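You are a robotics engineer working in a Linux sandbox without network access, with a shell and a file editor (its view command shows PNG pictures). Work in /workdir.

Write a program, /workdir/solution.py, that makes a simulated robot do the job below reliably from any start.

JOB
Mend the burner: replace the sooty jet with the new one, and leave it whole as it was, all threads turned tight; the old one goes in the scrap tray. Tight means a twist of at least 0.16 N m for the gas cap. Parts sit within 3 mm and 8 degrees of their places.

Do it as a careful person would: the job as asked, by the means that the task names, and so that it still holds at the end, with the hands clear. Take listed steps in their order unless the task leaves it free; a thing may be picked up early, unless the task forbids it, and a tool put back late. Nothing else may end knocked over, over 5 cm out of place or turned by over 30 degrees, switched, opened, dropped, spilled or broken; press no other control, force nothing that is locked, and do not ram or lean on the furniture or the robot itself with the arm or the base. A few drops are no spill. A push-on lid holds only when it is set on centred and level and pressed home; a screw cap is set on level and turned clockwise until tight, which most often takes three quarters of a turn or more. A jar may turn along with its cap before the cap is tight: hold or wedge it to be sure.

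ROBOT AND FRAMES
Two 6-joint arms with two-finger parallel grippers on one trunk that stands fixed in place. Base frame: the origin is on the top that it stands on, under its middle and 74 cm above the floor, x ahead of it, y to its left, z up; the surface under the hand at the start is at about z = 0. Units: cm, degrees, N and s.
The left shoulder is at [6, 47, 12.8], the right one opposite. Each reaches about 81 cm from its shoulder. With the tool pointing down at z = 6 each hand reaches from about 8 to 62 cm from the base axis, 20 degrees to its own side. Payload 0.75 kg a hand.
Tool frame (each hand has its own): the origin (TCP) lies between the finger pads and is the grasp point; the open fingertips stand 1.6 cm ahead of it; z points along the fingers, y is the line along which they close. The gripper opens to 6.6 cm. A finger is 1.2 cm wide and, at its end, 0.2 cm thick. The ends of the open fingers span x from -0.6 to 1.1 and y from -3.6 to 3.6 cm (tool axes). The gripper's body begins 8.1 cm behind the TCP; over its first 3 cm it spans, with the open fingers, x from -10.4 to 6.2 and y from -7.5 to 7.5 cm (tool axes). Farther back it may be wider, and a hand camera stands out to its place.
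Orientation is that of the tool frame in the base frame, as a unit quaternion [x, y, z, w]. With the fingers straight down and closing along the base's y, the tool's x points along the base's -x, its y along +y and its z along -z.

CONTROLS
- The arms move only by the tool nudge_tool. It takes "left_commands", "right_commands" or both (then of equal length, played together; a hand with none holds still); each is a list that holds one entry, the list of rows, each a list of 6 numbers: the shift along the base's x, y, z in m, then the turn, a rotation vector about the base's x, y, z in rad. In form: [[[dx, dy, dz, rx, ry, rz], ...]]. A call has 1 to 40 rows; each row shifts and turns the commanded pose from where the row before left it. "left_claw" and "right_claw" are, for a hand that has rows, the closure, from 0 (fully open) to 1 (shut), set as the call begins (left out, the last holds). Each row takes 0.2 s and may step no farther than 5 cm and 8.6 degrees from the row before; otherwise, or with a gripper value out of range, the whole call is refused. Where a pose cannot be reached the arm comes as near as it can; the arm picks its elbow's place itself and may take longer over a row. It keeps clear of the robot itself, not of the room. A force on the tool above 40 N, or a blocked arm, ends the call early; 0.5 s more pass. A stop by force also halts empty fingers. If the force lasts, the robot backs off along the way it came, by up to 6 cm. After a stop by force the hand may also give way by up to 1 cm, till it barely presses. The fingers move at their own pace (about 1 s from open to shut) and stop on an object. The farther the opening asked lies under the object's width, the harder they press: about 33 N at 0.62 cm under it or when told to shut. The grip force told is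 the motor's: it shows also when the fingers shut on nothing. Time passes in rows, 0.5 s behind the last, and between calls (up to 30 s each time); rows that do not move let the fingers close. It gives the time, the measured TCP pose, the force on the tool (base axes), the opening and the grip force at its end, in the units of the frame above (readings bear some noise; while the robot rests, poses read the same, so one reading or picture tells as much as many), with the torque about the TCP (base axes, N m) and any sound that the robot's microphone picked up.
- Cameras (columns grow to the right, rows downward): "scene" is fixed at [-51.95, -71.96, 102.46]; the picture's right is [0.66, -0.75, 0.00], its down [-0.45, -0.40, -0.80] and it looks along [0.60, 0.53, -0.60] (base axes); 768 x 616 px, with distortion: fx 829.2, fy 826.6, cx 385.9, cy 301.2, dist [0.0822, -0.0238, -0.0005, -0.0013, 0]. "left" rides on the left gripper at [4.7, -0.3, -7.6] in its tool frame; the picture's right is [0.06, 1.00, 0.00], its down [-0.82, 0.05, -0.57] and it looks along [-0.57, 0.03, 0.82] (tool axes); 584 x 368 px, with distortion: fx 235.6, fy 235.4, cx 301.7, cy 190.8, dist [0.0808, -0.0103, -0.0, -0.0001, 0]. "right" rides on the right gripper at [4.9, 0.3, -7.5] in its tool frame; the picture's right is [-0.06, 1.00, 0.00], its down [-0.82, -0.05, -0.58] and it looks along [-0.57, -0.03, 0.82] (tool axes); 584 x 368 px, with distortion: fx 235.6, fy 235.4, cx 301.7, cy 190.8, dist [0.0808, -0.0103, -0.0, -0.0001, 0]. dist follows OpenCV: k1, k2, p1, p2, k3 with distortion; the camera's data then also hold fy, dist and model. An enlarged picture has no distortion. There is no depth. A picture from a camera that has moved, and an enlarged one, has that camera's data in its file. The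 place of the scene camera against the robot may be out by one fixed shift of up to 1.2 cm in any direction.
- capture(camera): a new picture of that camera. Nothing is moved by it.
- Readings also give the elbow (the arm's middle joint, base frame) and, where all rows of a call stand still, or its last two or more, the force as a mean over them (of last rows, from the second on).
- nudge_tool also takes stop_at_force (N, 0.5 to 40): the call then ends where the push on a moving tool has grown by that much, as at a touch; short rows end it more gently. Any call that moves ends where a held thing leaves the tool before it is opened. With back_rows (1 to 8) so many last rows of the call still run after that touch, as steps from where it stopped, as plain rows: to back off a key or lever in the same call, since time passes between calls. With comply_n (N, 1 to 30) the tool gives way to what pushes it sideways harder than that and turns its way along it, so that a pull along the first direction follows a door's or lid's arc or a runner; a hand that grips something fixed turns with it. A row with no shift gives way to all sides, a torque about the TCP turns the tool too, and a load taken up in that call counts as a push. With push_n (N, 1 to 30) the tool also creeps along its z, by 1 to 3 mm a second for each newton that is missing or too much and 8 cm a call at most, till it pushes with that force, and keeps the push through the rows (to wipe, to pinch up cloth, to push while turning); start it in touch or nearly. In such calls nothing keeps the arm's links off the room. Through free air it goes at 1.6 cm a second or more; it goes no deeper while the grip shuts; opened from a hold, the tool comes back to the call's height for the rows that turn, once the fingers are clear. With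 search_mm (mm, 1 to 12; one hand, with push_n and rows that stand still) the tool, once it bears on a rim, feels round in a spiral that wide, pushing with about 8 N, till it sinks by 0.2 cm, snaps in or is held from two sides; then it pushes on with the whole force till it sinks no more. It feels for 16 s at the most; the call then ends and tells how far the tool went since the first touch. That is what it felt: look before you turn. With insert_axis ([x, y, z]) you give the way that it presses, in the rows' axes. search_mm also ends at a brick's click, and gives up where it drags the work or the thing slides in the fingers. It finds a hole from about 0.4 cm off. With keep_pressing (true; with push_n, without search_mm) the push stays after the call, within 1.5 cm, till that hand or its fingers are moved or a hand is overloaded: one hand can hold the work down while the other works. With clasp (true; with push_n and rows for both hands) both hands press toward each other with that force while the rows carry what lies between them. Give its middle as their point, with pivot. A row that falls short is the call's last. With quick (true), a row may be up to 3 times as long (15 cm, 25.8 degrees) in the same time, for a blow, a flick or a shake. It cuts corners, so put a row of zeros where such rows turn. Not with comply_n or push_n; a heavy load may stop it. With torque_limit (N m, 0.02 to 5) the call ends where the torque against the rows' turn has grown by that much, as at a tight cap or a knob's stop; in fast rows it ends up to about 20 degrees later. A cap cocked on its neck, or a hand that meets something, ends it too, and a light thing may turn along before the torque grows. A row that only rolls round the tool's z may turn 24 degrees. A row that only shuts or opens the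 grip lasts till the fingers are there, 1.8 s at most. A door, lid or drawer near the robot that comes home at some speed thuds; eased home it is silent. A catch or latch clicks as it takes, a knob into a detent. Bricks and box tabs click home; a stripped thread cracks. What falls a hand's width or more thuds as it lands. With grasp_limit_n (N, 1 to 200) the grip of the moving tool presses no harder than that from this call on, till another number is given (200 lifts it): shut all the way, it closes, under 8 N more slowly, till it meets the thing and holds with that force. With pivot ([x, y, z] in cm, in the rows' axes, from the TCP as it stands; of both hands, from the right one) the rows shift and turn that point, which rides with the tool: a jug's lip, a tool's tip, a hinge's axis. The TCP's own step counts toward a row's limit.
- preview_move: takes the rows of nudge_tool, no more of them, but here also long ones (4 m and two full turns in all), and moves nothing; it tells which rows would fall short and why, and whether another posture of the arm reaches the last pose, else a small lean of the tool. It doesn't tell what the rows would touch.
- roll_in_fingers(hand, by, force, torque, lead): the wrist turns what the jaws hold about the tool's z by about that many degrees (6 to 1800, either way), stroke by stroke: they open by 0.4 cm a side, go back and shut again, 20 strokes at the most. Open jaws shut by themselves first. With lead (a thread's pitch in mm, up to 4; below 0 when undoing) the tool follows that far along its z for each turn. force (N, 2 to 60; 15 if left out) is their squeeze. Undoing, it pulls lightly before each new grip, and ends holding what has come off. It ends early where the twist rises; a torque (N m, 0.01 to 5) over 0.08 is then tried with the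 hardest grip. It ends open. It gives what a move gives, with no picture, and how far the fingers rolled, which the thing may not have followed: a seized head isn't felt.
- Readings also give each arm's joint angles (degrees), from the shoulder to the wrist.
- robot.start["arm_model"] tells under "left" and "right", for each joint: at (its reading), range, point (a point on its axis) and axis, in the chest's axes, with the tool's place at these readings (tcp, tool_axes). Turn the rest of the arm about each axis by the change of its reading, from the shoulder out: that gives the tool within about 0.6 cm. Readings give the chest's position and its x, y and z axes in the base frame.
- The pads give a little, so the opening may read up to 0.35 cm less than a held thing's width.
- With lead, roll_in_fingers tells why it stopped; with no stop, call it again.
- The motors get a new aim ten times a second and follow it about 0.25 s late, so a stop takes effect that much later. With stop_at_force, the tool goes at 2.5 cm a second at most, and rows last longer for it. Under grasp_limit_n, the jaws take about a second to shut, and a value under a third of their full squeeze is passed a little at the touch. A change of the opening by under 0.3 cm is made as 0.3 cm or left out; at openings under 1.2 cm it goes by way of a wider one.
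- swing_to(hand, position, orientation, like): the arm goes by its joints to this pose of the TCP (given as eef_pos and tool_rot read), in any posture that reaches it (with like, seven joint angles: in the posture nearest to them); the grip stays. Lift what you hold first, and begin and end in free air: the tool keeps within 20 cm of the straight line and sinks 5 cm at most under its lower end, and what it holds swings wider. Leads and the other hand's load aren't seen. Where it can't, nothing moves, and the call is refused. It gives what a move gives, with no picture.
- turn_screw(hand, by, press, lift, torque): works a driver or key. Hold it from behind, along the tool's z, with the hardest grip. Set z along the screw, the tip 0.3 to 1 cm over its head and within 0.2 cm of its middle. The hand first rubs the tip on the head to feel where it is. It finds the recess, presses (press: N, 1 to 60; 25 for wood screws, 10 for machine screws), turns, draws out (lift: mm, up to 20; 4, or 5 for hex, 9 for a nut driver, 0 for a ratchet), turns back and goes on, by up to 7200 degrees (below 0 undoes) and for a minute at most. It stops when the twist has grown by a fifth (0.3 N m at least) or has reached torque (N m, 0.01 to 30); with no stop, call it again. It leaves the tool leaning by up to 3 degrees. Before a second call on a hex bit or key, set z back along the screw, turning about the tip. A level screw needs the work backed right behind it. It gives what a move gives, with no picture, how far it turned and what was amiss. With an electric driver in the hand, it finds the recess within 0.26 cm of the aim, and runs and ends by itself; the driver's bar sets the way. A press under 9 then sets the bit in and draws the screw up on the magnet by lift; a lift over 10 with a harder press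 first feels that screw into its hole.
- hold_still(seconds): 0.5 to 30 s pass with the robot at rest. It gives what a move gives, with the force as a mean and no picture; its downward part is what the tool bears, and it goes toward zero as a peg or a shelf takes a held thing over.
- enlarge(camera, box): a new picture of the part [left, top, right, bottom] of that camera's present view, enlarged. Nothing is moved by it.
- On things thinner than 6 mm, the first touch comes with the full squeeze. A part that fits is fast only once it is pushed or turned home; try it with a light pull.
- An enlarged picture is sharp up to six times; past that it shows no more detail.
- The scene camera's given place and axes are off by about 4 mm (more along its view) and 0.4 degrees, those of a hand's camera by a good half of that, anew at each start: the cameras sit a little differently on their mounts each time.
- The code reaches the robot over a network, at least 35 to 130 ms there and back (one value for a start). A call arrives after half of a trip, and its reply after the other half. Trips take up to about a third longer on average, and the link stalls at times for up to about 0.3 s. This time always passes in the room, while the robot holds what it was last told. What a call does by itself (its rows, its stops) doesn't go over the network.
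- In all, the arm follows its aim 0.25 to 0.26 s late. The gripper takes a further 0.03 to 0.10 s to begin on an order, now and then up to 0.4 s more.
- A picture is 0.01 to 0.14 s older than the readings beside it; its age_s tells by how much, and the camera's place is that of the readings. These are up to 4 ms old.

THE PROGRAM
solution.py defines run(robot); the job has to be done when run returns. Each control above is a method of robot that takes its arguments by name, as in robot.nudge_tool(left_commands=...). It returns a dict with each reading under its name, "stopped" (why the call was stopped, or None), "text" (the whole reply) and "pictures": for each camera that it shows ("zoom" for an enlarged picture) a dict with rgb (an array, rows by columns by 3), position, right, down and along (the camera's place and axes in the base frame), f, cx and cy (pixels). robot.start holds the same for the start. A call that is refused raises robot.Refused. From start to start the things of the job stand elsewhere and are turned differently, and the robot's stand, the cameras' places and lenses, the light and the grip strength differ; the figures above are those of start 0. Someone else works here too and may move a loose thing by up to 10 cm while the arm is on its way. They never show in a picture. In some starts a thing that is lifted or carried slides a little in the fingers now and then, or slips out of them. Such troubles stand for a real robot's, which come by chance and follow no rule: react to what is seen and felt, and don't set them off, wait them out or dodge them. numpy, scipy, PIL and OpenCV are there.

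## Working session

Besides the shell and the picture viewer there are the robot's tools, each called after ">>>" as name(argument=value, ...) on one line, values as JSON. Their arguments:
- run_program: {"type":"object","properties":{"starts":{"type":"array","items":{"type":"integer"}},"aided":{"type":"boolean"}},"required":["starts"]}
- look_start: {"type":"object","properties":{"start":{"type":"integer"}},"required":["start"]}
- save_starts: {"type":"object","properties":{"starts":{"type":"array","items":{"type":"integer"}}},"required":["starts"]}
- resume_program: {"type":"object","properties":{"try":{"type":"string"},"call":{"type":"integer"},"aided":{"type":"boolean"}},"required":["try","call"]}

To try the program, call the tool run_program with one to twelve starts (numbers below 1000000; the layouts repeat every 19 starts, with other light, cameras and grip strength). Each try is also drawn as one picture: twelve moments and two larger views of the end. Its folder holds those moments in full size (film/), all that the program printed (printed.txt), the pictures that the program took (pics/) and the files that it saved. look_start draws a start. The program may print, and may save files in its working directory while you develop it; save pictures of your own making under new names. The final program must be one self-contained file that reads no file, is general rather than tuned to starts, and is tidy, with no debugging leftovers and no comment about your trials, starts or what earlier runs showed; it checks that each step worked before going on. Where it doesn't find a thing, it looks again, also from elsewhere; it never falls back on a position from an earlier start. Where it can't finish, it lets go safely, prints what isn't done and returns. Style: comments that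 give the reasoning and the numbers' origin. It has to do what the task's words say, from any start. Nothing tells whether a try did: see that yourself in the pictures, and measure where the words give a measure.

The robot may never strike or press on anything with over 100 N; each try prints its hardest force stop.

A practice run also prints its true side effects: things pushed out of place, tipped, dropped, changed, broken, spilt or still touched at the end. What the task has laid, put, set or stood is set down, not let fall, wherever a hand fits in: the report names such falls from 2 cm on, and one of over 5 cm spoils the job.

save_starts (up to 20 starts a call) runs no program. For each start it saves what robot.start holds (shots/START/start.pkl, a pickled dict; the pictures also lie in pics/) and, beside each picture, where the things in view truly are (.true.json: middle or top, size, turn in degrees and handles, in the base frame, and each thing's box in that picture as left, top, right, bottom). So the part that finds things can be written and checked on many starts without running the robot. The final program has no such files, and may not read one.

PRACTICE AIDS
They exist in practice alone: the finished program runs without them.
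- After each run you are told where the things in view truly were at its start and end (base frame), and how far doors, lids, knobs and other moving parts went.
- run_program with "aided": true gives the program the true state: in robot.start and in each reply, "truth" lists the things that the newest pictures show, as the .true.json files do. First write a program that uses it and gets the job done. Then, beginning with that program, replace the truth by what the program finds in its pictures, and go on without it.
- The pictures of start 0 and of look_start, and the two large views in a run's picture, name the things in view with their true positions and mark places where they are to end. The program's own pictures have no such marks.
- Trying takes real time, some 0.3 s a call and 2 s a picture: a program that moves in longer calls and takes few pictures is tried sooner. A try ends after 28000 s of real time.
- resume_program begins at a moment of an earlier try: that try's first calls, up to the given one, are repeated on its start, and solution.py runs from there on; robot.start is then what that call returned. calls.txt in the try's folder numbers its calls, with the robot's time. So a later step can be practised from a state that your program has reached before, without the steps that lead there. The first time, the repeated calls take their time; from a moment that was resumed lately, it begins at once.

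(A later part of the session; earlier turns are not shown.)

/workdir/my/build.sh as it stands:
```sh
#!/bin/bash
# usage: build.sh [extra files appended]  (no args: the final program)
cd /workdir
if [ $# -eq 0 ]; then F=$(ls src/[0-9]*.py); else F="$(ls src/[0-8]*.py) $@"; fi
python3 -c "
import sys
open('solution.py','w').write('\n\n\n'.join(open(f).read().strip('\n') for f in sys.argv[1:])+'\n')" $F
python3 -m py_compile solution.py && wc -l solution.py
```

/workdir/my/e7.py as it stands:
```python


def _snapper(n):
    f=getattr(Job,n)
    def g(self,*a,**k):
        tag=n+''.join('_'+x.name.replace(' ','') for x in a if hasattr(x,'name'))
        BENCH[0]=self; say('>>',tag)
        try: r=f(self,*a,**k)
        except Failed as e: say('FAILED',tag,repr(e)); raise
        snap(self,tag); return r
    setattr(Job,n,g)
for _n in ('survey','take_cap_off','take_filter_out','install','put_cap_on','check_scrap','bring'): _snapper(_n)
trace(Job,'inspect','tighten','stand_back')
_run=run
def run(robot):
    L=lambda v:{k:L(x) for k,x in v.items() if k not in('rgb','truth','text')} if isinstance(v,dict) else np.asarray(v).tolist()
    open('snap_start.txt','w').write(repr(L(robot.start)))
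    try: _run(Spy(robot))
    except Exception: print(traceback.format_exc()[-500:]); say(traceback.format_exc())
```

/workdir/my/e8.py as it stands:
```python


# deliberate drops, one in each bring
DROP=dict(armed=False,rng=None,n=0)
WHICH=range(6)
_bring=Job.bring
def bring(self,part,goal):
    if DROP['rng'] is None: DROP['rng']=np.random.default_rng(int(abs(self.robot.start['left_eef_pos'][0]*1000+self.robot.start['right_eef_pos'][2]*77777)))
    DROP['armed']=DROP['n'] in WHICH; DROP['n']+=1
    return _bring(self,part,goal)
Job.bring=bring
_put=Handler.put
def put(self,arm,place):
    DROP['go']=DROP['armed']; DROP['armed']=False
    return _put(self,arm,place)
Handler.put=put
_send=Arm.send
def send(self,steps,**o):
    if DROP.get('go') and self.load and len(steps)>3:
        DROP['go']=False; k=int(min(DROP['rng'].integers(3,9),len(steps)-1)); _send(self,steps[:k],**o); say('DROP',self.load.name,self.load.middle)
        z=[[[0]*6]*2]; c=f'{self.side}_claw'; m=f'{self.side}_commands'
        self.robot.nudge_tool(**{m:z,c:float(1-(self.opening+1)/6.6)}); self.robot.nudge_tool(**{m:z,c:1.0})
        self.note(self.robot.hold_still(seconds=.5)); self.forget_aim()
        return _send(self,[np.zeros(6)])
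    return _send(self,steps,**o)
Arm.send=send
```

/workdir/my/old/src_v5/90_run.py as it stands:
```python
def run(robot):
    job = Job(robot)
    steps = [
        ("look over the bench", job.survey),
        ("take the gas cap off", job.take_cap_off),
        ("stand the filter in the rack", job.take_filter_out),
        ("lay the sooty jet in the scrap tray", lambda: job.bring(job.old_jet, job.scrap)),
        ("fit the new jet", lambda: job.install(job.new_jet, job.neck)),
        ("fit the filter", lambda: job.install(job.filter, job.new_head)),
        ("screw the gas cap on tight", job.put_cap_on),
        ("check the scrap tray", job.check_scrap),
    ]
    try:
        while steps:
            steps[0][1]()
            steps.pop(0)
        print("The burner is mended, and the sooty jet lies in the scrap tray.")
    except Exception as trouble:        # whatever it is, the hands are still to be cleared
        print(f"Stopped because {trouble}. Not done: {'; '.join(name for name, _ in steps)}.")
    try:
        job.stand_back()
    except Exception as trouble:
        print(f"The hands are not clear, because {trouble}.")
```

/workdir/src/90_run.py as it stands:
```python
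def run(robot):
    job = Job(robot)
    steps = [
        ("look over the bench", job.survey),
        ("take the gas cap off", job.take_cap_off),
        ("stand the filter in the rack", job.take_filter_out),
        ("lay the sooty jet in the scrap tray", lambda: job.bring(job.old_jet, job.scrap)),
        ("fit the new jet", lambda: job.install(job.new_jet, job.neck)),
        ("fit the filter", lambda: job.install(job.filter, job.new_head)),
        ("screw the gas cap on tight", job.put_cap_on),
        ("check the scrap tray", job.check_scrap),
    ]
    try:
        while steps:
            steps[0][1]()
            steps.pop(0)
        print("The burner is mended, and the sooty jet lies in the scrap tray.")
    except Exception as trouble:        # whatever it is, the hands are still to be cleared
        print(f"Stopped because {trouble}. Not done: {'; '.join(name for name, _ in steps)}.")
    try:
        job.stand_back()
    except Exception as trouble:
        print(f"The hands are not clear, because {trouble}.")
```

```bash
cd /workdir; df -h . | tail -1; my/build.sh my/dbg.py src/90_run.py my/e7.py my/e8.py
```

```text
/dev/vda        252G  6.7G   75G   9% /
1919 solution.py
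```

>>> run_program(starts=[71,72,73,74,75,76,77,78,79,80])

```text
start 71: the program ran to its end; ended at 714 s after 410 calls; force stops 0; side effects: none; picture: runs/043_start71/film.png
truly, at the start (base frame, cm): new jet middle [14.3, -26.2, 0.6], turned -65.0 degrees; gas cap middle [22.0, -3.0, 15.8], turned -90.0 degrees; scrap tray top [22.0, 33.0, 0.4], turned -90.0 degrees; leaflet middle [59.4, -14.1, 13.3], turned -81.0 degrees; scrap tray middle [22.0, 33.0, 1.4], turned -90.0 degrees
truly, at the end (base frame, cm): gas cap middle [22.0, -3.0, 15.8], turned 62.0 degrees; sooty jet middle [21.9, 33.0, 1.0], turned -95.0 degrees; scrap tray top [22.0, 33.0, 0.4], turned -90.0 degrees; scrap tray middle [22.0, 33.0, 1.4], turned -90.0 degrees; ball valve lever middle [63.2, -57.0, 4.8], turned to 0.0 degrees (shut 90.0, open 0.0)
truly, parts that move: ball valve lever turns from 90 (shut) to 0 (open) degrees: 0 at the start, 0 to 0 on the way, 0 at the end
The burner is mended, and the sooty jet lies in the scrap tray.

start 72: the program ran to its end; ended at 953 s after 487 calls; force stops 0; side effects: none; picture: runs/043_start72/film.png
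truly, at the start (base frame, cm): new jet middle [12.3, -28.2, 0.6], turned -144.0 degrees; gas cap middle [22.0, -13.0, 15.8], turned -90.0 degrees; scrap tray top [22.0, 23.0, 0.4], turned -90.0 degrees; leaflet middle [51.8, -21.8, 13.3], turned -102.0 degrees; scrap tray middle [22.0, 23.0, 1.4], turned -90.0 degrees
truly, at the end (base frame, cm): gas cap middle [22.0, -13.0, 15.8], turned 16.0 degrees; sooty jet middle [22.4, 23.1, 1.0], turned 11.0 degrees; scrap tray top [22.0, 23.0, 0.4], turned -90.0 degrees; scrap tray middle [22.0, 23.0, 1.4], turned -90.0 degrees; leaflet middle [51.8, -21.8, 13.3], turned -102.0 degrees
The burner is mended, and the sooty jet lies in the scrap tray.

start 73: the program ran to its end; ended at 927 s after 459 calls; force stops 0; side effects: none; picture: runs/043_start73/film.png
truly, at the start (base frame, cm): new jet middle [34.4, -9.0, 0.6], turned -150.0 degrees; gas cap middle [22.0, -8.0, 15.8], turned -90.0 degrees; scrap tray top [22.0, 28.0, 0.4], turned -90.0 degrees; scrap tray middle [22.0, 28.0, 1.4], turned -90.0 degrees; leaflet middle [61.4, -6.3, 13.3], turned -98.0 degrees
truly, at the end (base frame, cm): gas cap middle [22.0, -8.0, 15.8], turned -119.0 degrees; sooty jet middle [21.9, 28.1, 1.0], turned 175.0 degrees; scrap tray top [22.0, 28.0, 0.4], turned -90.0 degrees; scrap tray middle [22.0, 28.0, 1.4], turned -90.0 degrees
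truly, parts that move: ball valve lever turns from 90 (shut) to 0 (open) degrees: 0 at the start, 0 to 0 on the way, 0 at the end
The burner is mended, and the sooty jet lies in the scrap tray.

start 74: the program ran to its end; ended at 988 s after 507 calls; force stops 1, the hardest at 45 N; side effects: none; picture: runs/043_start74/film.png
truly, at the start (base frame, cm): new jet middle [32.5, -28.0, 0.6], turned 160.0 degrees; gas cap middle [27.0, -8.0, 15.8], turned -90.0 degrees; sooty jet middle [27.0, -8.0, 12.8], turned -90.0 degrees; scrap tray top [27.0, 28.0, 0.4], turned -90.0 degrees; scrap tray middle [27.0, 28.0, 1.4], turned -90.0 degrees
truly, at the end (base frame, cm): new jet middle [27.0, -8.0, 12.8], turned -119.0 degrees; gas cap middle [27.0, -8.0, 15.8], turned -74.0 degrees; sooty jet middle [26.9, 28.1, 1.0], turned -127.0 degrees; scrap tray top [27.0, 28.0, 0.4], turned -90.0 degrees; scrap tray middle [27.0, 28.0, 1.4], turned -90.0 degrees
truly, parts that move: ball valve lever turns from 90 (shut) to 0 (open) degrees: 0 at the start, 0 to 0 on the way, 0 at the end
The burner is mended, and the sooty jet lies in the scrap tray.

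start 75: the program ran to its end; ended at 928 s after 500 calls; force stops 0; side effects: none; picture: runs/043_start75/film.png
truly, at the start (base frame, cm): new jet middle [11.6, -27.2, 0.6], turned -87.0 degrees; gas cap middle [22.0, 2.0, 15.8], turned -90.0 degrees; scrap tray top [22.0, 38.0, 0.4], turned -90.0 degrees; leaflet middle [50.0, -0.2, 13.3], turned -76.0 degrees; scrap tray middle [22.0, 38.0, 1.4], turned -90.0 degrees; ball valve lever middle [63.2, -52.0, 4.8], turned to 0.0 degrees (shut 90.0, open 0.0)
truly, at the end (base frame, cm): gas cap middle [22.0, 2.0, 15.8], turned 131.0 degrees; sooty jet middle [22.0, 38.0, 1.0], turned -180.0 degrees; scrap tray top [22.0, 38.0, 0.4], turned -90.0 degrees; scrap tray middle [22.0, 38.0, 1.4], turned -90.0 degrees; ball valve lever middle [63.2, -52.0, 4.8], turned to 0.0 degrees (shut 90.0, open 0.0)
truly, parts that move: ball valve lever turns from 90 (shut) to 0 (open) degrees: 0 at the start, 0 to 0 on the way, 0 at the end
The burner is mended, and the sooty jet lies in the scrap tray.

start 76: the program ran to its end; ended at 696 s after 376 calls; force stops 0; side effects: gas cap on the floor; picture: runs/043_start76/film.png
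truly, at the start (base frame, cm): new jet middle [24.2, -4.5, 1.0], turned 98.0 degrees; gas cap middle [27.0, 2.0, 15.8], turned -90.0 degrees; scrap tray top [27.0, 38.0, 0.4], turned -90.0 degrees; scrap tray middle [27.0, 38.0, 1.4], turned -90.0 degrees; leaflet middle [52.1, 1.7, 13.3], turned -92.0 degrees
truly, at the end (base frame, cm): new jet middle [27.0, 2.0, 12.8], turned -150.0 degrees; gas filter middle [27.0, 2.1, 15.7], turned 118.0 degrees; gas cap middle [-33.7, -27.3, -72.4], turned -49.0 degrees; scrap tray middle [27.0, 38.0, 1.4], turned -90.0 degrees
truly, parts that move: ball valve lever turns from 90 (shut) to 0 (open) degrees: 0 at the start, 0 to 0 on the way, 0 at the end
Stopped because the gas cap is not to be found. Not done: screw the gas cap on tight; check the scrap tray.

start 77: the program ran to its end; ended at 842 s after 442 calls; force stops 0; side effects: none; picture: runs/043_start77/film.png
truly, at the start (base frame, cm): new jet middle [44.5, -18.5, 0.6], turned -82.0 degrees; gas cap middle [27.0, 2.0, 15.8], turned -90.0 degrees; scrap tray top [27.0, 38.0, 0.4], turned -90.0 degrees; scrap tray middle [27.0, 38.0, 1.4], turned -90.0 degrees; leaflet middle [63.1, 10.3, 13.3], turned -96.0 degrees
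truly, at the end (base frame, cm): gas cap middle [27.0, 2.0, 15.8], turned -63.0 degrees; sooty jet middle [26.8, 37.5, 1.0], turned -80.0 degrees; scrap tray top [27.0, 38.0, 0.4], turned -90.0 degrees; scrap tray middle [27.0, 38.0, 1.4], turned -90.0 degrees
truly, parts that move: ball valve lever turns from 90 (shut) to 0 (open) degrees: 0 at the start, 0 to 0 on the way, 0 at the end
The burner is mended, and the sooty jet lies in the scrap tray.

start 78: the program ran to its end; ended at 281 s after 159 calls; force stops 0; side effects: gas cap on the floor; picture: runs/043_start78/film.png
truly, at the start (base frame, cm): new jet middle [25.0, -37.4, 0.6], turned 81.0 degrees; gas cap middle [22.0, -8.0, 15.8], turned -90.0 degrees; scrap tray top [22.0, 28.0, 0.4], turned -90.0 degrees; scrap tray middle [22.0, 28.0, 1.4], turned -90.0 degrees
truly, at the end (base frame, cm): new jet middle [25.0, -37.4, 0.6], turned 81.0 degrees; gas filter middle [22.0, -8.0, 15.7], turned -89.0 degrees; gas cap middle [18.4, 47.8, -72.4], turned -44.0 degrees; sooty jet middle [22.0, -8.0, 12.8], turned -90.0 degrees; scrap tray top [22.0, 28.0, 0.4], turned -90.0 degrees; scrap tray middle [22.0, 28.0, 1.4], turned -90.0 degrees
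truly, parts that move: ball valve lever turns from 90 (shut) to 0 (open) degrees: 0 at the start, 0 to 0 on the way, 0 at the end
Stopped because the gas cap is not to be found. Not done: take the gas cap off; stand the filter in the rack; lay the sooty jet in the scrap tray; fit the new jet; fit the filter; screw the gas cap on tight; check the scrap tray.

start 79: the program ran to its end; ended at 753 s after 412 calls; force stops 0; side effects: none; picture: runs/043_start79/film.png
truly, at the start (base frame, cm): new jet middle [16.7, -12.5, 0.6], turned 83.0 degrees; gas cap middle [22.0, 2.0, 15.8], turned -90.0 degrees; scrap tray top [22.0, 38.0, 0.4], turned -90.0 degrees; scrap tray middle [22.0, 38.0, 1.4], turned -90.0 degrees; ball valve lever middle [63.2, -52.0, 4.8], turned to 0.0 degrees (shut 90.0, open 0.0)
truly, at the end (base frame, cm): new jet middle [22.0, 2.0, 12.8], turned 45.0 degrees; gas filter middle [22.1, 2.0, 15.7], turned -150.0 degrees; gas cap middle [52.6, 10.6, 1.9], turned -149.0 degrees; sooty jet middle [21.9, 37.9, 1.0], turned -90.0 degrees; scrap tray top [22.0, 38.0, 0.4], turned -90.0 degrees; scrap tray middle [22.0, 38.0, 1.4], turned -90.0 degrees; ball valve lever middle [63.2, -52.0, 4.8], turned to 0.0 degrees (shut 90.0, open 0.0)
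truly, parts that move: ball valve lever turns from 90 (shut) to 0 (open) degrees: 0 at the start, 0 to 0 on the way, 0 at the end
Stopped because the gas cap is not to be found. Not done: screw the gas cap on tight; check the scrap tray.

start 80: the program ran to its end; ended at 486 s after 250 calls; force stops 0; side effects: none; picture: runs/043_start80/film.png
truly, at the start (base frame, cm): new jet middle [27.9, -34.2, 0.6], turned 101.0 degrees; gas cap middle [22.0, -13.0, 15.8], turned -90.0 degrees; scrap tray top [22.0, 23.0, 0.4], turned -90.0 degrees; leaflet middle [57.2, -23.5, 13.3], turned -81.0 degrees; scrap tray middle [22.0, 23.0, 1.4], turned -90.0 degrees
truly, at the end (base frame, cm): new jet middle [27.9, -34.2, 0.6], turned 101.0 degrees; gas filter middle [24.0, -14.2, 1.4], turned 166.0 degrees; gas cap middle [39.4, -42.2, 3.1], turned -25.0 degrees; sooty jet middle [22.0, -13.0, 12.8], turned -88.0 degrees; scrap tray top [22.0, 23.0, 0.4], turned -90.0 degrees; scrap tray middle [22.0, 23.0, 1.4], turned -90.0 degrees; leaflet middle [57.3, -23.4, 13.3], turned -82.0 degrees
truly, parts that move: ball valve lever turns from 90 (shut) to 0 (open) degrees: 0 at the start, 0 to 0 on the way, 0 at the end
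Stopped because the gas filter is not to be found. Not done: stand the filter in the rack; lay the sooty jet in the scrap tray; fit the new jet; fit the filter; screw the gas cap on tight; check the scrap tray.
```

```bash
cd /workdir; my/build.sh; for s in 76 78 79 80; do echo == $s; grep "DROP\|FAILED" runs/043_start$s/log.txt | cut -c1-150; done; echo; grep -n "DROP gas filter" -A260 runs/043_start80/log.txt | grep -v "glide miss\|travel miss\|nudge" | cut -c1-170 | head -70; echo; grep -n "STOP" runs/043_start74/log.txt | grep -v "push_n\|stop_at_force': 1}\|torque_limit" | cut -c1-260
```

```text
1782 solution.py
== 76
 180.8 #84 DROP gas cap [24.    3.91 21.19]
 258.2 #120 DROP gas filter [30.11 -3.44 19.74]
 365.9 #173 DROP sooty jet [26.95  4.23 21.44]
 441.4 #219 DROP new jet [21.16 -6.28 12.6 ]
 511.7 #259 DROP gas filter [ 29.53 -33.33  23.13]
 582.8 #301 DROP gas cap [11.73 13.48 21.14]
 693.5 #375 FAILED bring_gascap Failed('the gas cap is not to be found')
 693.5 #375 FAILED install_gascap Failed('the gas cap is not to be found')
 693.5 #375 FAILED put_cap_on Failed('the gas cap is not to be found')
== 78
 168.7 #85 DROP gas cap [ 32.58 -14.18  16.24]
 278.2 #158 FAILED bring_gascap Failed('the gas cap is not to be found')
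 278.2 #158 FAILED take_cap_off Failed('the gas cap is not to be found')
== 79
 177.0 #89 DROP gas cap [32.55 10.97 18.68]
 262.0 #132 DROP gas filter [26.29 -4.27 20.23]
 369.1 #187 DROP sooty jet [25.78  7.46 23.24]
 445.0 #227 DROP new jet [ 13.64 -15.68   9.76]
 527.2 #270 DROP gas filter [ 24.88 -20.59  23.16]
 751.0 #411 FAILED bring_gascap Failed('the gas cap is not to be found')
 751.0 #411 FAILED install_gascap Failed('the gas cap is not to be found')
 751.0 #411 FAILED put_cap_on Failed('the gas cap is not to be found')
== 80
 190.1 #94 DROP gas cap [ 28.01 -16.18  19.54]
 298.4 #149 DROP gas filter [ 24.94 -15.86  22.55]
 483.0 #249 FAILED bring_gasfilter Failed('the gas filter is not to be found')
 483.0 #249 FAILED take_filter_out Failed('the gas filter is not to be found')

234: 298.4 #149 DROP gas filter [ 24.94 -15.86  22.55]
237- 302.9 #152     hold_ r 0 {'seconds': 0.5} F [-0.  1.  1.] Tz -0.0 op 0.0 
239- 303.7 #153 > find_again gas filter
240- 303.7 #153 > seek gas filter
256- 323.7 #169 > park right
261- 330.9 #172   fit37 FILTER sup 0.10 at [18.43 20.99  1.1 ] moved [1.23 0.19 0.32] rot [-68.5 -69.8 -68.4] z [0. 0. 1.] 1.4s
264- 334.2 #174   fit38 FILTER sup 0.38 at [26.77 17.05  1.14] moved [-0.83 -0.95  0.35] rot [-69.  -70.2 -69.1] z [-0.01  0.01  1.  ] 1.3s
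273- 348.0 #183 > park left
278- 355.4 #186   fit39 FILTER sup 0.37 at [ 26.94 -17.8    1.27] moved [-0.26 -0.6  -0.01] rot [ -0.6  -0.4 -89.4] z [ 0.01 -1.    0.01] 1.2s
287- 367.4 #194   fit40 FILTER sup 0.14 at [ 23.   -18.63   1.37] moved [0.2  0.17 0.08] rot [   1.1    0.8 -116.3] z [-0.44 -0.9  -0.02] 1.1s
292- 374.5 #198   fit41 FILTER sup 0.28 at [ 20.43 -18.59   1.27] moved [ 0.03  0.21 -0.02] rot [ 0.1 -0.1 90.1] z [-0.  1.  0.] 1.1s
299- 386.1 #204   fit42 FILTER sup 0.39 at [26.57 -7.72  1.33] moved [-0.23  0.28  0.05] rot [-0.1  6.4  0.1] z [ 0.99  0.   -0.11] 1.1s
300- 386.1 #204 > park right
309- 400.2 #211   fit43 FILTER sup 0.36 at [18.39 17.23  1.12] moved [-0.01  0.83  0.34] rot [-70.8 -69.5 -69.6] z [-0.    0.02  1.  ] 1.4s
314- 408.9 #216 > park left
319- 417.1 #219   fit44 FILTER sup 0.26 at [ 27.31 -15.15   1.34] moved [0.11 1.25 0.06] rot [ -11.7   -0.1 -179.4] z [-0.99 -0.    0.13] 1.3s
322- 420.2 #221 > park right
327- 426.4 #224 > park left
338- 441.5 #233   fit45 FILTER sup 0.26 at [ 19.93 -18.2    1.31] moved [ 0.33 -1.    0.02] rot [  -0.1    0.  -179.8] z [-1. -0.  0.] 1.2s
344- 457.5 #238   fit46 FILTER sup 0.18 at [ 56.05 -43.     0.86] moved [-0.35  1.4   0.08] rot [  -0.5   -0.2 -140.1] z [-0.77 -0.64  0.01] 1.0s
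347- 465.6 #240 > park right
354- 475.2 #245   fit47 FILTER sup 0.34 at [26.9  17.08  1.13] moved [-0.3  -0.52  0.34] rot [-68.7 -69.8 -68.6] z [-0.  0.  1.] 1.3s
359- 483.0 #249 FAILED bring_gasfilter Failed('the gas filter is not to be found')
360- 483.0 #249 FAILED take_filter_out Failed('the gas filter is not to be found')
361- 483.0 #249 > stand_back
362- 483.0 #249 > park left

130: 177.3 #88     nudge r 9  F [ 7. 11. 14.] Tz 0.06 op 0.0 STOP stopped in row 7 (right hand): the held thing left the tool; the commanded pose is now the measured one
175: 240.0 #116     nudge r 16  F [ -9. -10.   0.] Tz -0.11 op 1.79 STOP stopped in row 7 (right hand): the force on the tool passed its limit at 45 N (the readings are from after the stop); the commanded pose is now the measured one
280: 376.0 #183     nudge r 38  F [-1. -1. -1.] Tz -0.07 op 0.0 STOP stopped in row 4 (right hand): the held thing left the tool; the commanded pose is now the measured one
457: 588.3 #294     nudge l 6 {'stop_at_force': 22} F [  8. -12.   2.] Tz 0.01 op 2.98 STOP stopped in row 6 (left hand): the force on the tool changed by as much as was asked; the commanded pose now lies on the row's line, as far along as the tool got
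```

View /workdir/runs/043_start80/film.png

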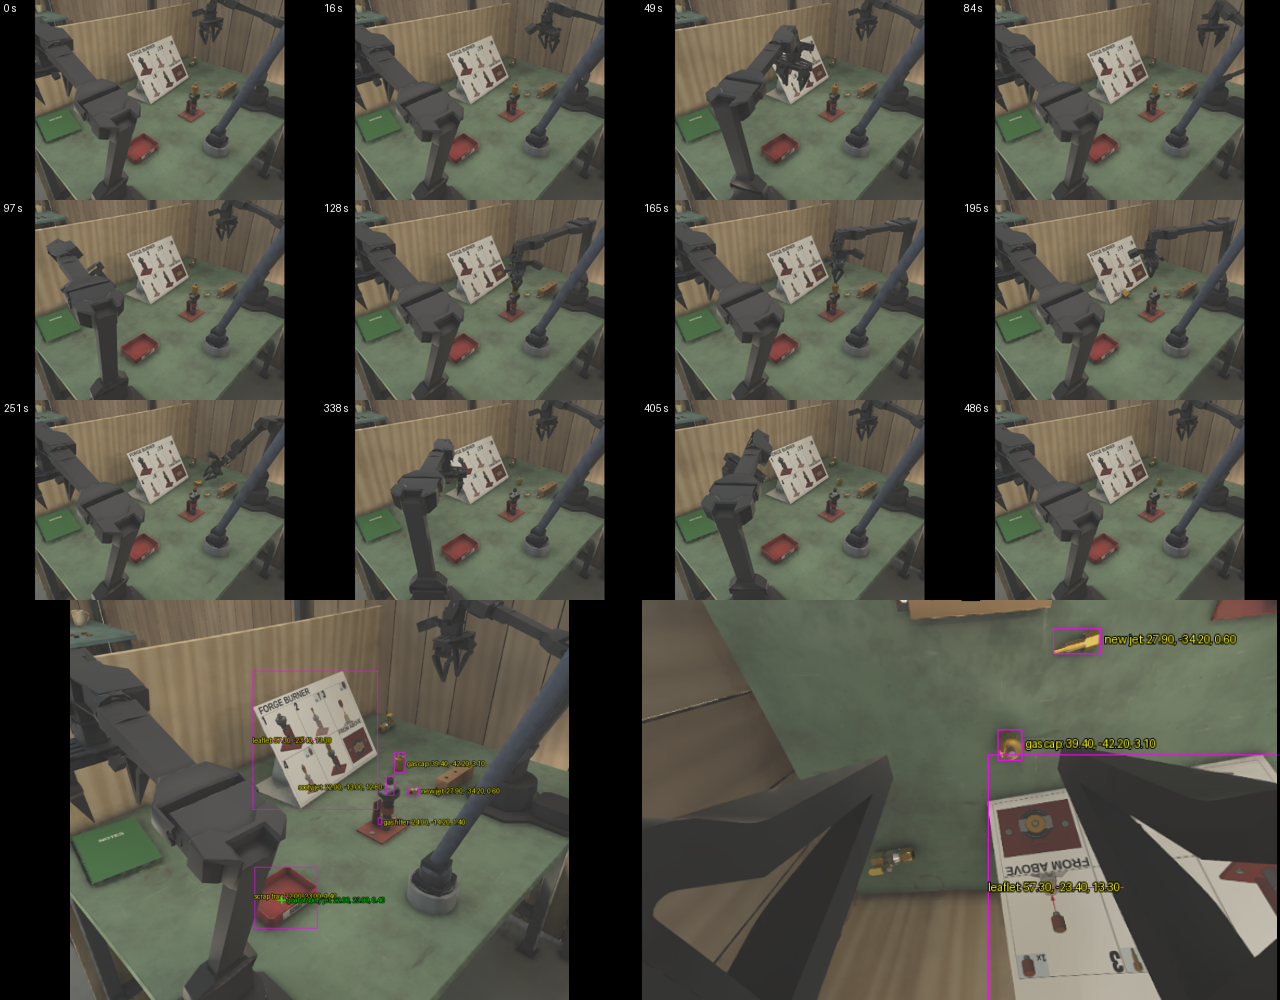

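View /workdir/runs/043_start79/film.png

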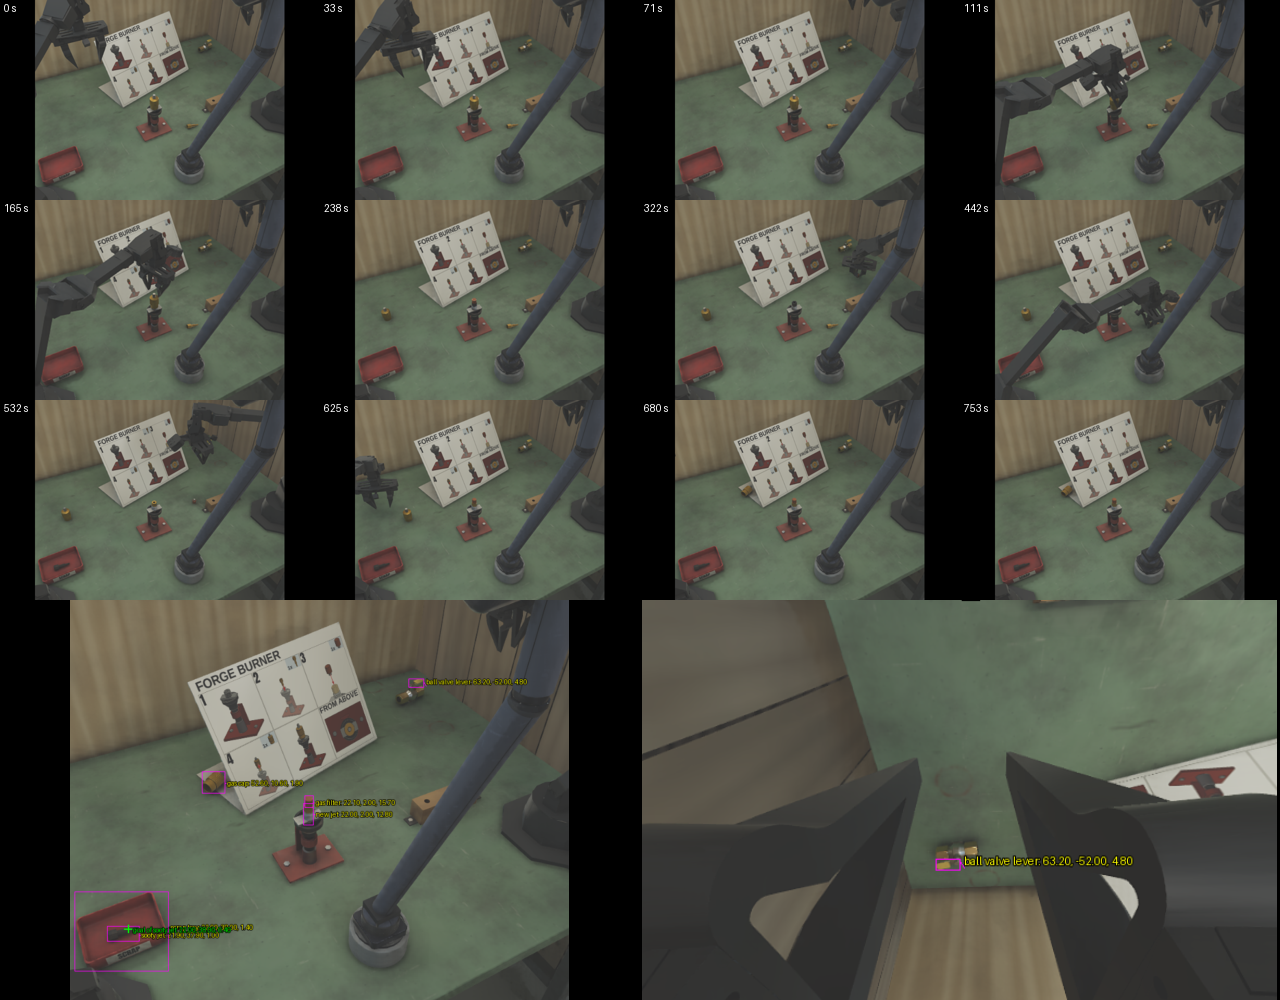

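```bash
cd /workdir; awk '$1>=600 && $1<=665' runs/043_start79/log.txt | cut -c1-200 | head -60; echo ======; sed -n 120,185p runs/043_start74/log.txt | cut -c1-200; cat my/slips.py
```

```text
 601.8 #310     nudge r 9  F [-0.  2.  5.] Tz -0.02 op 1.42 
 601.8 #310   home_in 0.08 [-0.04  0.05 -0.07] rot [0.1 0.  0.2]
 603.4 #311     nudge r 5  F [1. 3. 6.] Tz 0.02 op 1.42 
 603.4 #311   glide miss [-0.03  0.02 -0.04 -0.16 -0.27  0.01]
 604.6 #312     nudge r 2 {'right_claw': 0.49} F [-1.  1.  5.] Tz -0.05 op 3.41 
 606.5 #313     nudge r 7  F [ 2. 12. -7.] Tz -0.01 op 3.41 
 606.5 #313   glide miss [-0.02  0.03 -0.09  0.15  0.08 -0.15]
 606.5 #314   fit70 BURNER sup 0.94 at [22.7   1.43 13.92] moved [0.01 0.01 0.04] rot [ 0. -0. -0.] z [-0. -0.  1.] 0.3s
 606.5 #315   fit71 NEW_JET sup 0.97 at [22.68  1.35 12.82] moved [-0.02 -0.05 -0.01] rot [-0.  -0.1  1.3] z [-0.   -0.01  1.  ] 0.3s
 606.5 #316   fit72 FILTER sup 0.96 at [22.74  1.35 15.69] moved [ 0.05 -0.03 -0.07] rot [-0.4  0.3  0.3] z [ 0. -0.  1.] 0.2s
 606.5 #316 SNAP bring_gasfilter
 606.5 #316 > inspect gas filter
 609.3 #317     nudge r 5  F [-1. 13. -4.] Tz -0.09 op 3.41 
 609.3 #317   travel miss [ 0.11  0.    0.06 -0.18 -0.13 -0.14]
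 609.3 #318   fit73 BURNER sup 0.97 at [22.67  1.42 13.85] moved [-0.01 -0.   -0.03] rot [ 0.1 -0.1 -0. ] z [-0. -0.  1.] 0.3s
 609.3 #319   fit74 NEW_JET sup 1.00 at [22.68  1.34 12.84] moved [ 0.01 -0.01  0.02] rot [0.2 0.1 0. ] z [-0.   -0.01  1.  ] 0.3s
 609.3 #320   fit75 FILTER sup 0.93 at [22.75  1.35 15.69] moved [0.01 0.01 0.  ] rot [-0.2 -0.   2.8] z [0. 0. 1.] 0.2s
 609.3 #320 SNAP install_gasfilter
 609.3 #320 >> put_cap_on
 609.3 #320 >> install_gascap
 609.3 #320 >> bring_gascap
 609.3 #320 > pick gas cap
 609.3 #320   grasp left slant -0 spread 1.80 lean 1 side -1 [-23.  22.  97.   1.  63.  -5.] 
 609.3 #320 > park right
 619.0 #321     nudge r 32  F [ 2.  2. -6.] Tz -0.0 op 3.41 
 619.0 #321   travel miss [ 0.02  0.06  0.01 -0.11 -0.26  0.25]
 622.1 #322     nudge l 13  F [-6.  3.  2.] Tz -0.06 op 0.0 
 622.1 #322   travel miss [-0.05  0.12 -0.24  0.21  0.52  0.2 ]
 624.1 #323     nudge l 2 {'left_claw': 0.24} F [ 5. -2.  2.] Tz -0.02 op 5.06 
 624.1 #324   fit76 CAP sup 0.00 at [45.92 30.    3.31] moved [ 0.  0. -0.] rot [169.2 -61.4  -0.4] z [-0.01 -0.01 -1.  ] 0.5s
 624.1 #324 > find_again gas cap
 624.1 #324 > seek gas cap
 627.4 #326     nudge l 9  F [13. -5.  6.] Tz 0.01 op 5.06 
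 627.4 #326   travel miss [ 0.17 -0.01  0.24  0.13 -0.3   0.05]
 629.7 #328     nudge l 7  F [ 3. -1.  7.] Tz 0.02 op 5.06 
 629.7 #328   travel miss [ 0.21 -0.06  0.23 -0.14 -0.08 -0.25]
 629.7 #329   fit77 CAP sup 1.00 at [41.21 22.52  3.04] moved [-0.79  0.92  1.42] rot [-69.6 -69.  -69.4] z [0. 0. 1.] 1.2s
 629.7 #329   grasp left slant -0 spread 1.80 lean 0 side -0 [-35.  21.  99.   2.  62. -22.] 
 634.0 #330     nudge l 5  F [-13.   9.   0.] Tz -0.08 op 5.06 
 634.0 #330   travel miss [-0.05  0.13 -0.13 -0.08 -0.15 -0.24]
 635.0 #331     nudge l 2 {'left_claw': 0.24} F [-11.   7.   0.] Tz -0.1 op 5.06 
 635.0 #332   fit78 CAP sup 0.99 at [41.24 22.5   3.05] moved [ 0.03 -0.02  0.02] rot [-0.  -0.  -1.9] z [0. 0. 1.] 0.4s
 638.3 #333     nudge l 11  F [ 4. -2.  6.] Tz -0.07 op 5.06 
 638.3 #333   home_in 0.12 [ 0.    0.02 -0.04] rot [-0.1  0.1  0.2]
 639.6 #334     nudge l 2 {'left_claw': 1.0} F [ 9. -4. 12.] Tz -0.0 op 3.14 
 642.2 #335     nudge l 10  F [ -1.  -0. -11.] Tz -0.01 op 3.14 
 642.2 #335   glide miss [-0.16  0.01 -0.4   0.13  0.17  0.04]
 644.2 #336     nudge l 5  F [-4.  3.  0.] Tz 0.02 op 1.13 STOP stopped in row 5 (left hand): the held thing left the tool; the commanded pose is now the measured one
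 645.6 #337     hold_ l 0 {'seconds': 0.8} F [-4.  3. -1.] Tz 0.01 op 1.13 
 645.6 #337 > find_again gas cap
 645.6 #337 > seek gas cap
 648.3 #339     nudge l 9  F [  1.  -1. -10.] Tz 0.03 op 1.13 
 648.3 #339   travel miss [-0.03 -0.07 -0.28  0.36  0.26  0.15]
 650.7 #340     nudge l 2 {'left_claw': 0.0} F [ 2. -3.  3.] Tz 0.02 op 6.59  heard: thud
 652.1 #342     nudge l 3  F [ 2. -2. -5.] Tz -0.0 op 6.59 
 652.1 #342   travel miss [ 0.    0.12 -0.1  -0.01  0.24 -0.08]
 652.1 #343 > park left
 654.7 #344     nudge l 9  F [  1.  -1. -10.] Tz 0.09 op 6.59 
 654.7 #344   travel miss [ 0.05  0.    0.2  -0.14 -0.36 -0.41]
 656.4 #345     nudge r 6  F [ 2. -1.  4.] Tz -0.06 op 3.41 
======
 162.5 #80   travel miss [ 0.17  0.22 -0.14 -0.13 -0.21 -0.19]
 163.5 #81     nudge r 2 {'right_claw': 0.24} F [10. 17.  6.] Tz 0.03 op 5.22 
 163.5 #82   fit20 BURNER sup 0.94 at [26.54 -8.26 13.9 ] moved [-0.02 -0.    0.02] rot [-0.1 -0.1  0. ] z [-0.  0.  1.] 0.1s
 163.5 #83   fit21 CAP sup 0.98 at [26.57 -8.28 16.37] moved [ 0.01 -0.02  0.01] rot [ 0.1 -0.1 -1.7] z [-0. -0.  1.] 0.2s
 167.3 #84     nudge r 13  F [2. 0. 6.] Tz -0.01 op 5.22 
 171.7 #85     nudge r 19  F [-0.  2.  6.] Tz -0.03 op 5.22 
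 171.7 #85   home_in 0.12 [ 0.12 -0.06  0.15] [ 0.    0.04 -0.05] rot [ 0.5 -0.1 -0. ]
 173.1 #86     nudge r 2 {'right_claw': 1.0} F [2. 3. 8.] Tz 0.02 op 3.14 
 175.3 #87     nudge r 8  F [3. 8. 2.] Tz -0.0 op 3.14 
 175.3 #87   glide miss [ 0.04  0.01  0.06 -0.12  0.03 -0.1 ]
 177.3 #88     nudge r 9  F [ 7. 11. 14.] Tz 0.06 op 0.0 STOP stopped in row 7 (right hand): the held thing left the tool; the commanded pose is now the measured one
 178.7 #89     hold_ r 0 {'seconds': 0.8} F [ 6. 10. 16.] Tz 0.04 op 0.0 
 178.7 #89 > find_again gas cap
 178.7 #89 > inspect gas cap
 181.9 #90     nudge r 13  F [2. 3. 3.] Tz -0.04 op 0.0 
 181.9 #90   travel miss [-0.01 -0.11 -0.74 -0.15  0.18  0.29]
 183.7 #91     nudge r 2 {'right_claw': 0.0} F [-2. -1.  3.] Tz -0.04 op 6.56 
 183.7 #92   fit22 BURNER sup 0.95 at [26.57 -8.24 13.85] moved [ 0.01  0.02 -0.03] rot [-0.1 -0.2  0. ] z [-0.  0.  1.] 0.1s
 183.7 #93   fit23 CAP sup 0.95 at [26.59 -8.31 16.43] moved [ 0.03 -0.06  0.07] rot [0.1 0.  2.8] z [ 0. -0.  1.] 0.2s
 183.7 #93 > pick gas cap
 183.7 #93   grasp right slant -0 spread 1.80 lean 0 side 0 [62. 16. 79.  2. 83.  2.] 
 191.7 #94     nudge r 15  F [10. 18.  6.] Tz -0.01 op 6.56 
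 191.7 #94   travel miss [ 0.13  0.29 -0.12 -0.15  0.03 -0.1 ]
 192.9 #95     nudge r 2 {'right_claw': 0.24} F [10. 18.  6.] Tz 0.05 op 5.06 
 192.9 #96   fit24 BURNER sup 0.94 at [26.52 -8.24 13.9 ] moved [-0.03  0.02  0.02] rot [-0.1 -0.1  0. ] z [-0.  0.  1.] 0.1s
 192.9 #97   fit25 CAP sup 0.99 at [26.52 -8.29 16.45] moved [-0.07  0.03  0.02] rot [ 0.1 -0.2  1.4] z [-0. -0.  1.] 0.2s
 196.6 #98     nudge r 13  F [1. 2. 7.] Tz -0.07 op 5.06 
 196.6 #98   home_in 0.12 [-0.06 -0.07  0.16] rot [ 0.  -0.1  0.3]
 198.0 #99     nudge r 2 {'right_claw': 1.0} F [ 4.  5. 11.] Tz -0.03 op 3.04 
 200.2 #100     nudge r 8  F [ -9. -13. -19.] Tz -0.08 op 3.04 
 200.2 #100   glide miss [ 0.02 -0.13 -0.75 -0.95  0.38 -0.02]
 201.8 #101     nudge r 5  F [ 4.  7. 17.] Tz -0.07 op 3.04 
 201.8 #101   glide miss [ 0.03 -0.13  0.12 -0.21  0.02  0.01]
 203.2 #102     nudge r 2 {'right_claw': 0.24} F [-1.  1.  6.] Tz 0.0 op 5.06 
 205.4 #103     nudge r 8  F [-1. -4. -8.] Tz -0.0 op 5.06 
 205.4 #103   glide miss [ 0.13 -0.05 -0.09 -0.1  -0.18 -0.11]
 205.4 #103 FAILED bring_gascap Stuck('the gas cap is still on its thread')
 205.4 #103 > inspect gas cap
 208.9 #104     nudge r 14  F [2. 1. 6.] Tz 0.03 op 5.06 
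 208.9 #104   travel miss [ 0.07  0.2  -0.12 -0.27  0.19 -0.4 ]
 208.9 #105   fit26 BURNER sup 0.96 at [26.57 -8.25 13.83] moved [ 0.01  0.   -0.05] rot [-0.1 -0.1  0. ] z [-0.  0.  1.] 0.3s
 208.9 #106   fit27 CAP sup 0.98 at [26.61 -8.34 16.45] moved [ 0.01 -0.02 -0.  ] rot [ 0.3  0.2 -0. ] z [ 0.   -0.01  1.  ] 0.2s
 208.9 #106 > turn_cap
 208.9 #106 > over_cap
 215.9 #107     nudge r 28  F [10. 18.  6.] Tz 0.02 op 5.06 
 215.9 #107   travel miss [-0.08  0.07 -0.1  -0.17 -0.14 -0.01]
 217.1 #108     nudge r 2 {'right_claw': 0.0} F [ 6. 13.  1.] Tz -0.02 op 6.56 
 217.1 #109   fit28 BURNER sup 0.94 at [26.56 -8.2  13.91] moved [0.01 0.06 0.03] rot [ 0.1 -0.   0.1] z [-0. -0.  1.] 0.3s
 220.5 #110     nudge r 12  F [1. 2. 6.] Tz -0.02 op 6.56 
 224.4 #111     nudge r 17  F [1. 2. 7.] Tz -0.0 op 6.56 
 228.4 #112     nudge r 17  F [1. 2. 6.] Tz -0.05 op 6.56 
 232.4 #113     nudge r 17  F [0. 2. 7.] Tz -0.03 op 6.56 
 236.5 #114     nudge r 17  F [1. 2. 6.] Tz -0.0 op 6.56 
 236.5 #114   home_in 0.08 [0.07 0.09 0.15] [ 0.07 -0.04  0.06] [-0.06 -0.06  0.09] [-0.03 -0.1   0.05] [-0.09  0.01 -0.  ] rot [ 0.1 -0.2  0. ]
 238.1 #115     nudge r 2 {'right_claw': 1.0} F [ 2.  6. 11.] Tz -0.04 op 3.14 
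 240.0 #116     nudge r 16  F [ -9. -10.   0.] Tz -0.11 op 1.79 STOP stopped in row 7 (right hand): the force on the tool passed its limit at 45 N (the readings are from after the stop); the commanded
 241.6 #117     nudge r 2 {'right_claw': 0.21} F [1. 3. 2.] Tz -0.02 op 5.22 
 243.4 #118     nudge r 6  F [ -8. -15.  -8.] Tz 0.04 op 5.22 
 243.4 #118   glide miss [ 0.32  0.14 -0.11  0.84 -0.51 -0.29]
 243.4 #118 > inspect gas cap
 245.8 #119     nudge r 9  F [-0. 16.  3.] Tz -0.01 op 5.22 
 245.8 #119   travel miss [ 0.5  -0.02 -0.17  0.38 -0.48  0.45]
 245.8 #120   fit29 BURNER sup 0.97 at [26.5  -8.23 13.81] moved [-0.05  0.03 -0.07] rot [ 0. -0. -0.] z [-0. -0.  1.] 0.2s
 245.8 #121   fit30 CAP sup 0.84 at [26.53 -8.25 16.38] moved [-0.08  0.09  0.03] rot [-0.2 -0.1 -8. ] z [-0. -0.  1.] 0.2s
 245.8 #121 > turn_cap
 245.8 #121 > over_cap
import sys,re
n=0
for run in sys.argv[1:]:
    try: L=open(run+'/log.txt').read().split('\n')
    except: continue
    if not any('SNAP survey' in l for l in L): continue
    if any('DROP' in l for l in L) : continue
    n+=1; cur=None; t0=0
    for i,l in enumerate(L):
        m=re.search(r'> pick (.*)',l)
        if m: cur=m[1].strip()
        if "_claw': 1.0" in l: t0=float(l.split()[0])
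        if 'left the tool' in l:
            tr=[re.search(r'\[.*?\]',x)[0] for x in L[max(0,i-12):i+25] if 'truth '+cur in x]
            print(run[5:],cur,'after',round(float(l.split()[0])-t0,1),tr[-4:])
print(n)
```

```bash
cd /workdir; for f in runs/*/log.txt; do grep -n -A1 "left the tool" $f | grep -v "^--" | sed "s|^|${f:5:12} |" | cut -c1-135; done | grep -v "^$" | tail -70
```

```text
016_start0/l 331: 380.0 #217     nudge r 17  F [ 1. -0. -1.] Tz -0.01 op 0.0 STOP stopped in row 8 (right hand): the held thing left th
016_start0/l 332- 381.3 #218     hold_ r 0 {'seconds': 0.8} F [-1. -0.  1.] Tz 0.03 op 0.0 
018_start2/l 123: 158.3 #85     nudge r 9  F [-2. -4. -2.] Tz 0.03 op 0.0 STOP stopped in row 9 (right hand): the held thing left the t
018_start2/l 124- 159.6 #86     hold_ r 0 {'seconds': 0.8} F [-1. -5. -3.] Tz 0.0 op 0.0 
019_start12/ 390: 370.5 #197     nudge r 10  F [2. 4. 2.] Tz -0.02 op 0.0 STOP stopped in row 5 (right hand): the held thing left the t
019_start12/ 391- 371.9 #198     hold_ r 0 {'seconds': 0.8} F [1. 3. 2.] Tz -0.01 op 0.0 
020_start6/l 293: 288.2 #155     nudge r 20  F [2. 1. 2.] Tz 0.06 op 0.0 STOP stopped in row 6 (right hand): the held thing left the to
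020_start6/l 294- 289.6 #156     hold_ r 0 {'seconds': 0.8} F [2. 1. 1.] Tz 0.09 op 0.0 
025_start31/ 192: 213.5 #113     nudge r 26  F [ 1. -1. -0.] Tz -0.01 op 0.0 STOP stopped in row 1 (right hand): the held thing left th
025_start31/ 193- 214.8 #114     hold_ r 0 {'seconds': 0.8} F [-0. -2.  1.] Tz 0.02 op 0.0 
027_start39/ 249: 287.6 #141     nudge l 9  F [-0.  1. -0.] Tz -0.01 op 0.0 STOP stopped in row 9 (left hand): the held thing left the 
027_start39/ 250- 289.0 #142     hold_ l 0 {'seconds': 0.8} F [-0. -1. -0.] Tz -0.01 op 0.0 
033_start52/ 142: 184.3 #88     nudge r 8  F [ 5. 13. 10.] Tz -0.01 op 0.0 STOP stopped in row 6 (right hand): the held thing left the 
033_start52/ 143- 185.6 #89     hold_ r 0 {'seconds': 0.8} F [ 5. 12.  8.] Tz -0.03 op 0.0 
033_start52/ 393: 373.4 #197     nudge r 17  F [2. 2. 1.] Tz -0.0 op 0.0 STOP stopped in row 6 (right hand): the held thing left the to
033_start52/ 394- 374.7 #198     hold_ r 0 {'seconds': 0.8} F [1. 1. 0.] Tz -0.01 op 0.0 
033_start53/ 281: 275.4 #147     nudge r 21  F [ 1. -1.  0.] Tz -0.02 op 0.0 STOP stopped in row 8 (right hand): the held thing left th
033_start53/ 282- 276.8 #148     hold_ r 0 {'seconds': 0.8} F [ 1. -1. -1.] Tz -0.01 op 0.0 
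034_start69/ 193: 217.5 #114     nudge l 30  F [-4.  7. -2.] Tz 0.04 op 0.0 STOP stopped in row 5 (left hand): the held thing left the 
034_start69/ 194- 218.9 #115     hold_ l 0 {'seconds': 0.8} F [-2.  8. -3.] Tz 0.01 op 0.0 
034_start69/ 770: 781.9 #402     nudge l 5  F [-3.  2. -2.] Tz -0.05 op 0.0 STOP stopped in row 5 (left hand): the held thing left the 
034_start69/ 771- 783.2 #403     hold_ l 0 {'seconds': 0.8} F [-2.  2. -0.] Tz -0.0 op 0.0 
040_start515 133: 199.3 #93     nudge r 9  F [-0. -1.  0.] Tz -0.06 op 0.0 STOP stopped in row 9 (right hand): the held thing left the 
040_start515 134- 200.8 #94     hold_ r 0 {'seconds': 0.8} F [-1. -1.  1.] Tz -0.04 op 0.0 
040_start523 192: 230.4 #121     nudge l 10  F [-2.  2. -0.] Tz -0.01 op 0.0 STOP stopped in row 6 (left hand): the held thing left the
040_start523 193- 231.8 #122     hold_ l 0 {'seconds': 0.8} F [-3.  2. -0.] Tz -0.01 op 0.0 
043_start74/ 130: 177.3 #88     nudge r 9  F [ 7. 11. 14.] Tz 0.06 op 0.0 STOP stopped in row 7 (right hand): the held thing left the t
043_start74/ 131- 178.7 #89     hold_ r 0 {'seconds': 0.8} F [ 6. 10. 16.] Tz 0.04 op 0.0 
043_start74/ 280: 376.0 #183     nudge r 38  F [-1. -1. -1.] Tz -0.07 op 0.0 STOP stopped in row 4 (right hand): the held thing left th
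043_start74/ 281- 377.4 #184     hold_ r 0 {'seconds': 0.8} F [-2. -2.  0.] Tz -0.02 op 0.0 
043_start75/ 130: 191.5 #93     nudge l 8  F [  5. -12.   8.] Tz 0.01 op 0.0 STOP stopped in row 7 (left hand): the held thing left the
043_start75/ 131- 192.9 #94     hold_ l 0 {'seconds': 0.8} F [  5. -12.   7.] Tz -0.02 op 0.0 
043_start79/ 543: 644.2 #336     nudge l 5  F [-4.  3.  0.] Tz 0.02 op 1.13 STOP stopped in row 5 (left hand): the held thing left the 
043_start79/ 544- 645.6 #337     hold_ l 0 {'seconds': 0.8} F [-4.  3. -1.] Tz 0.01 op 1.13 
```

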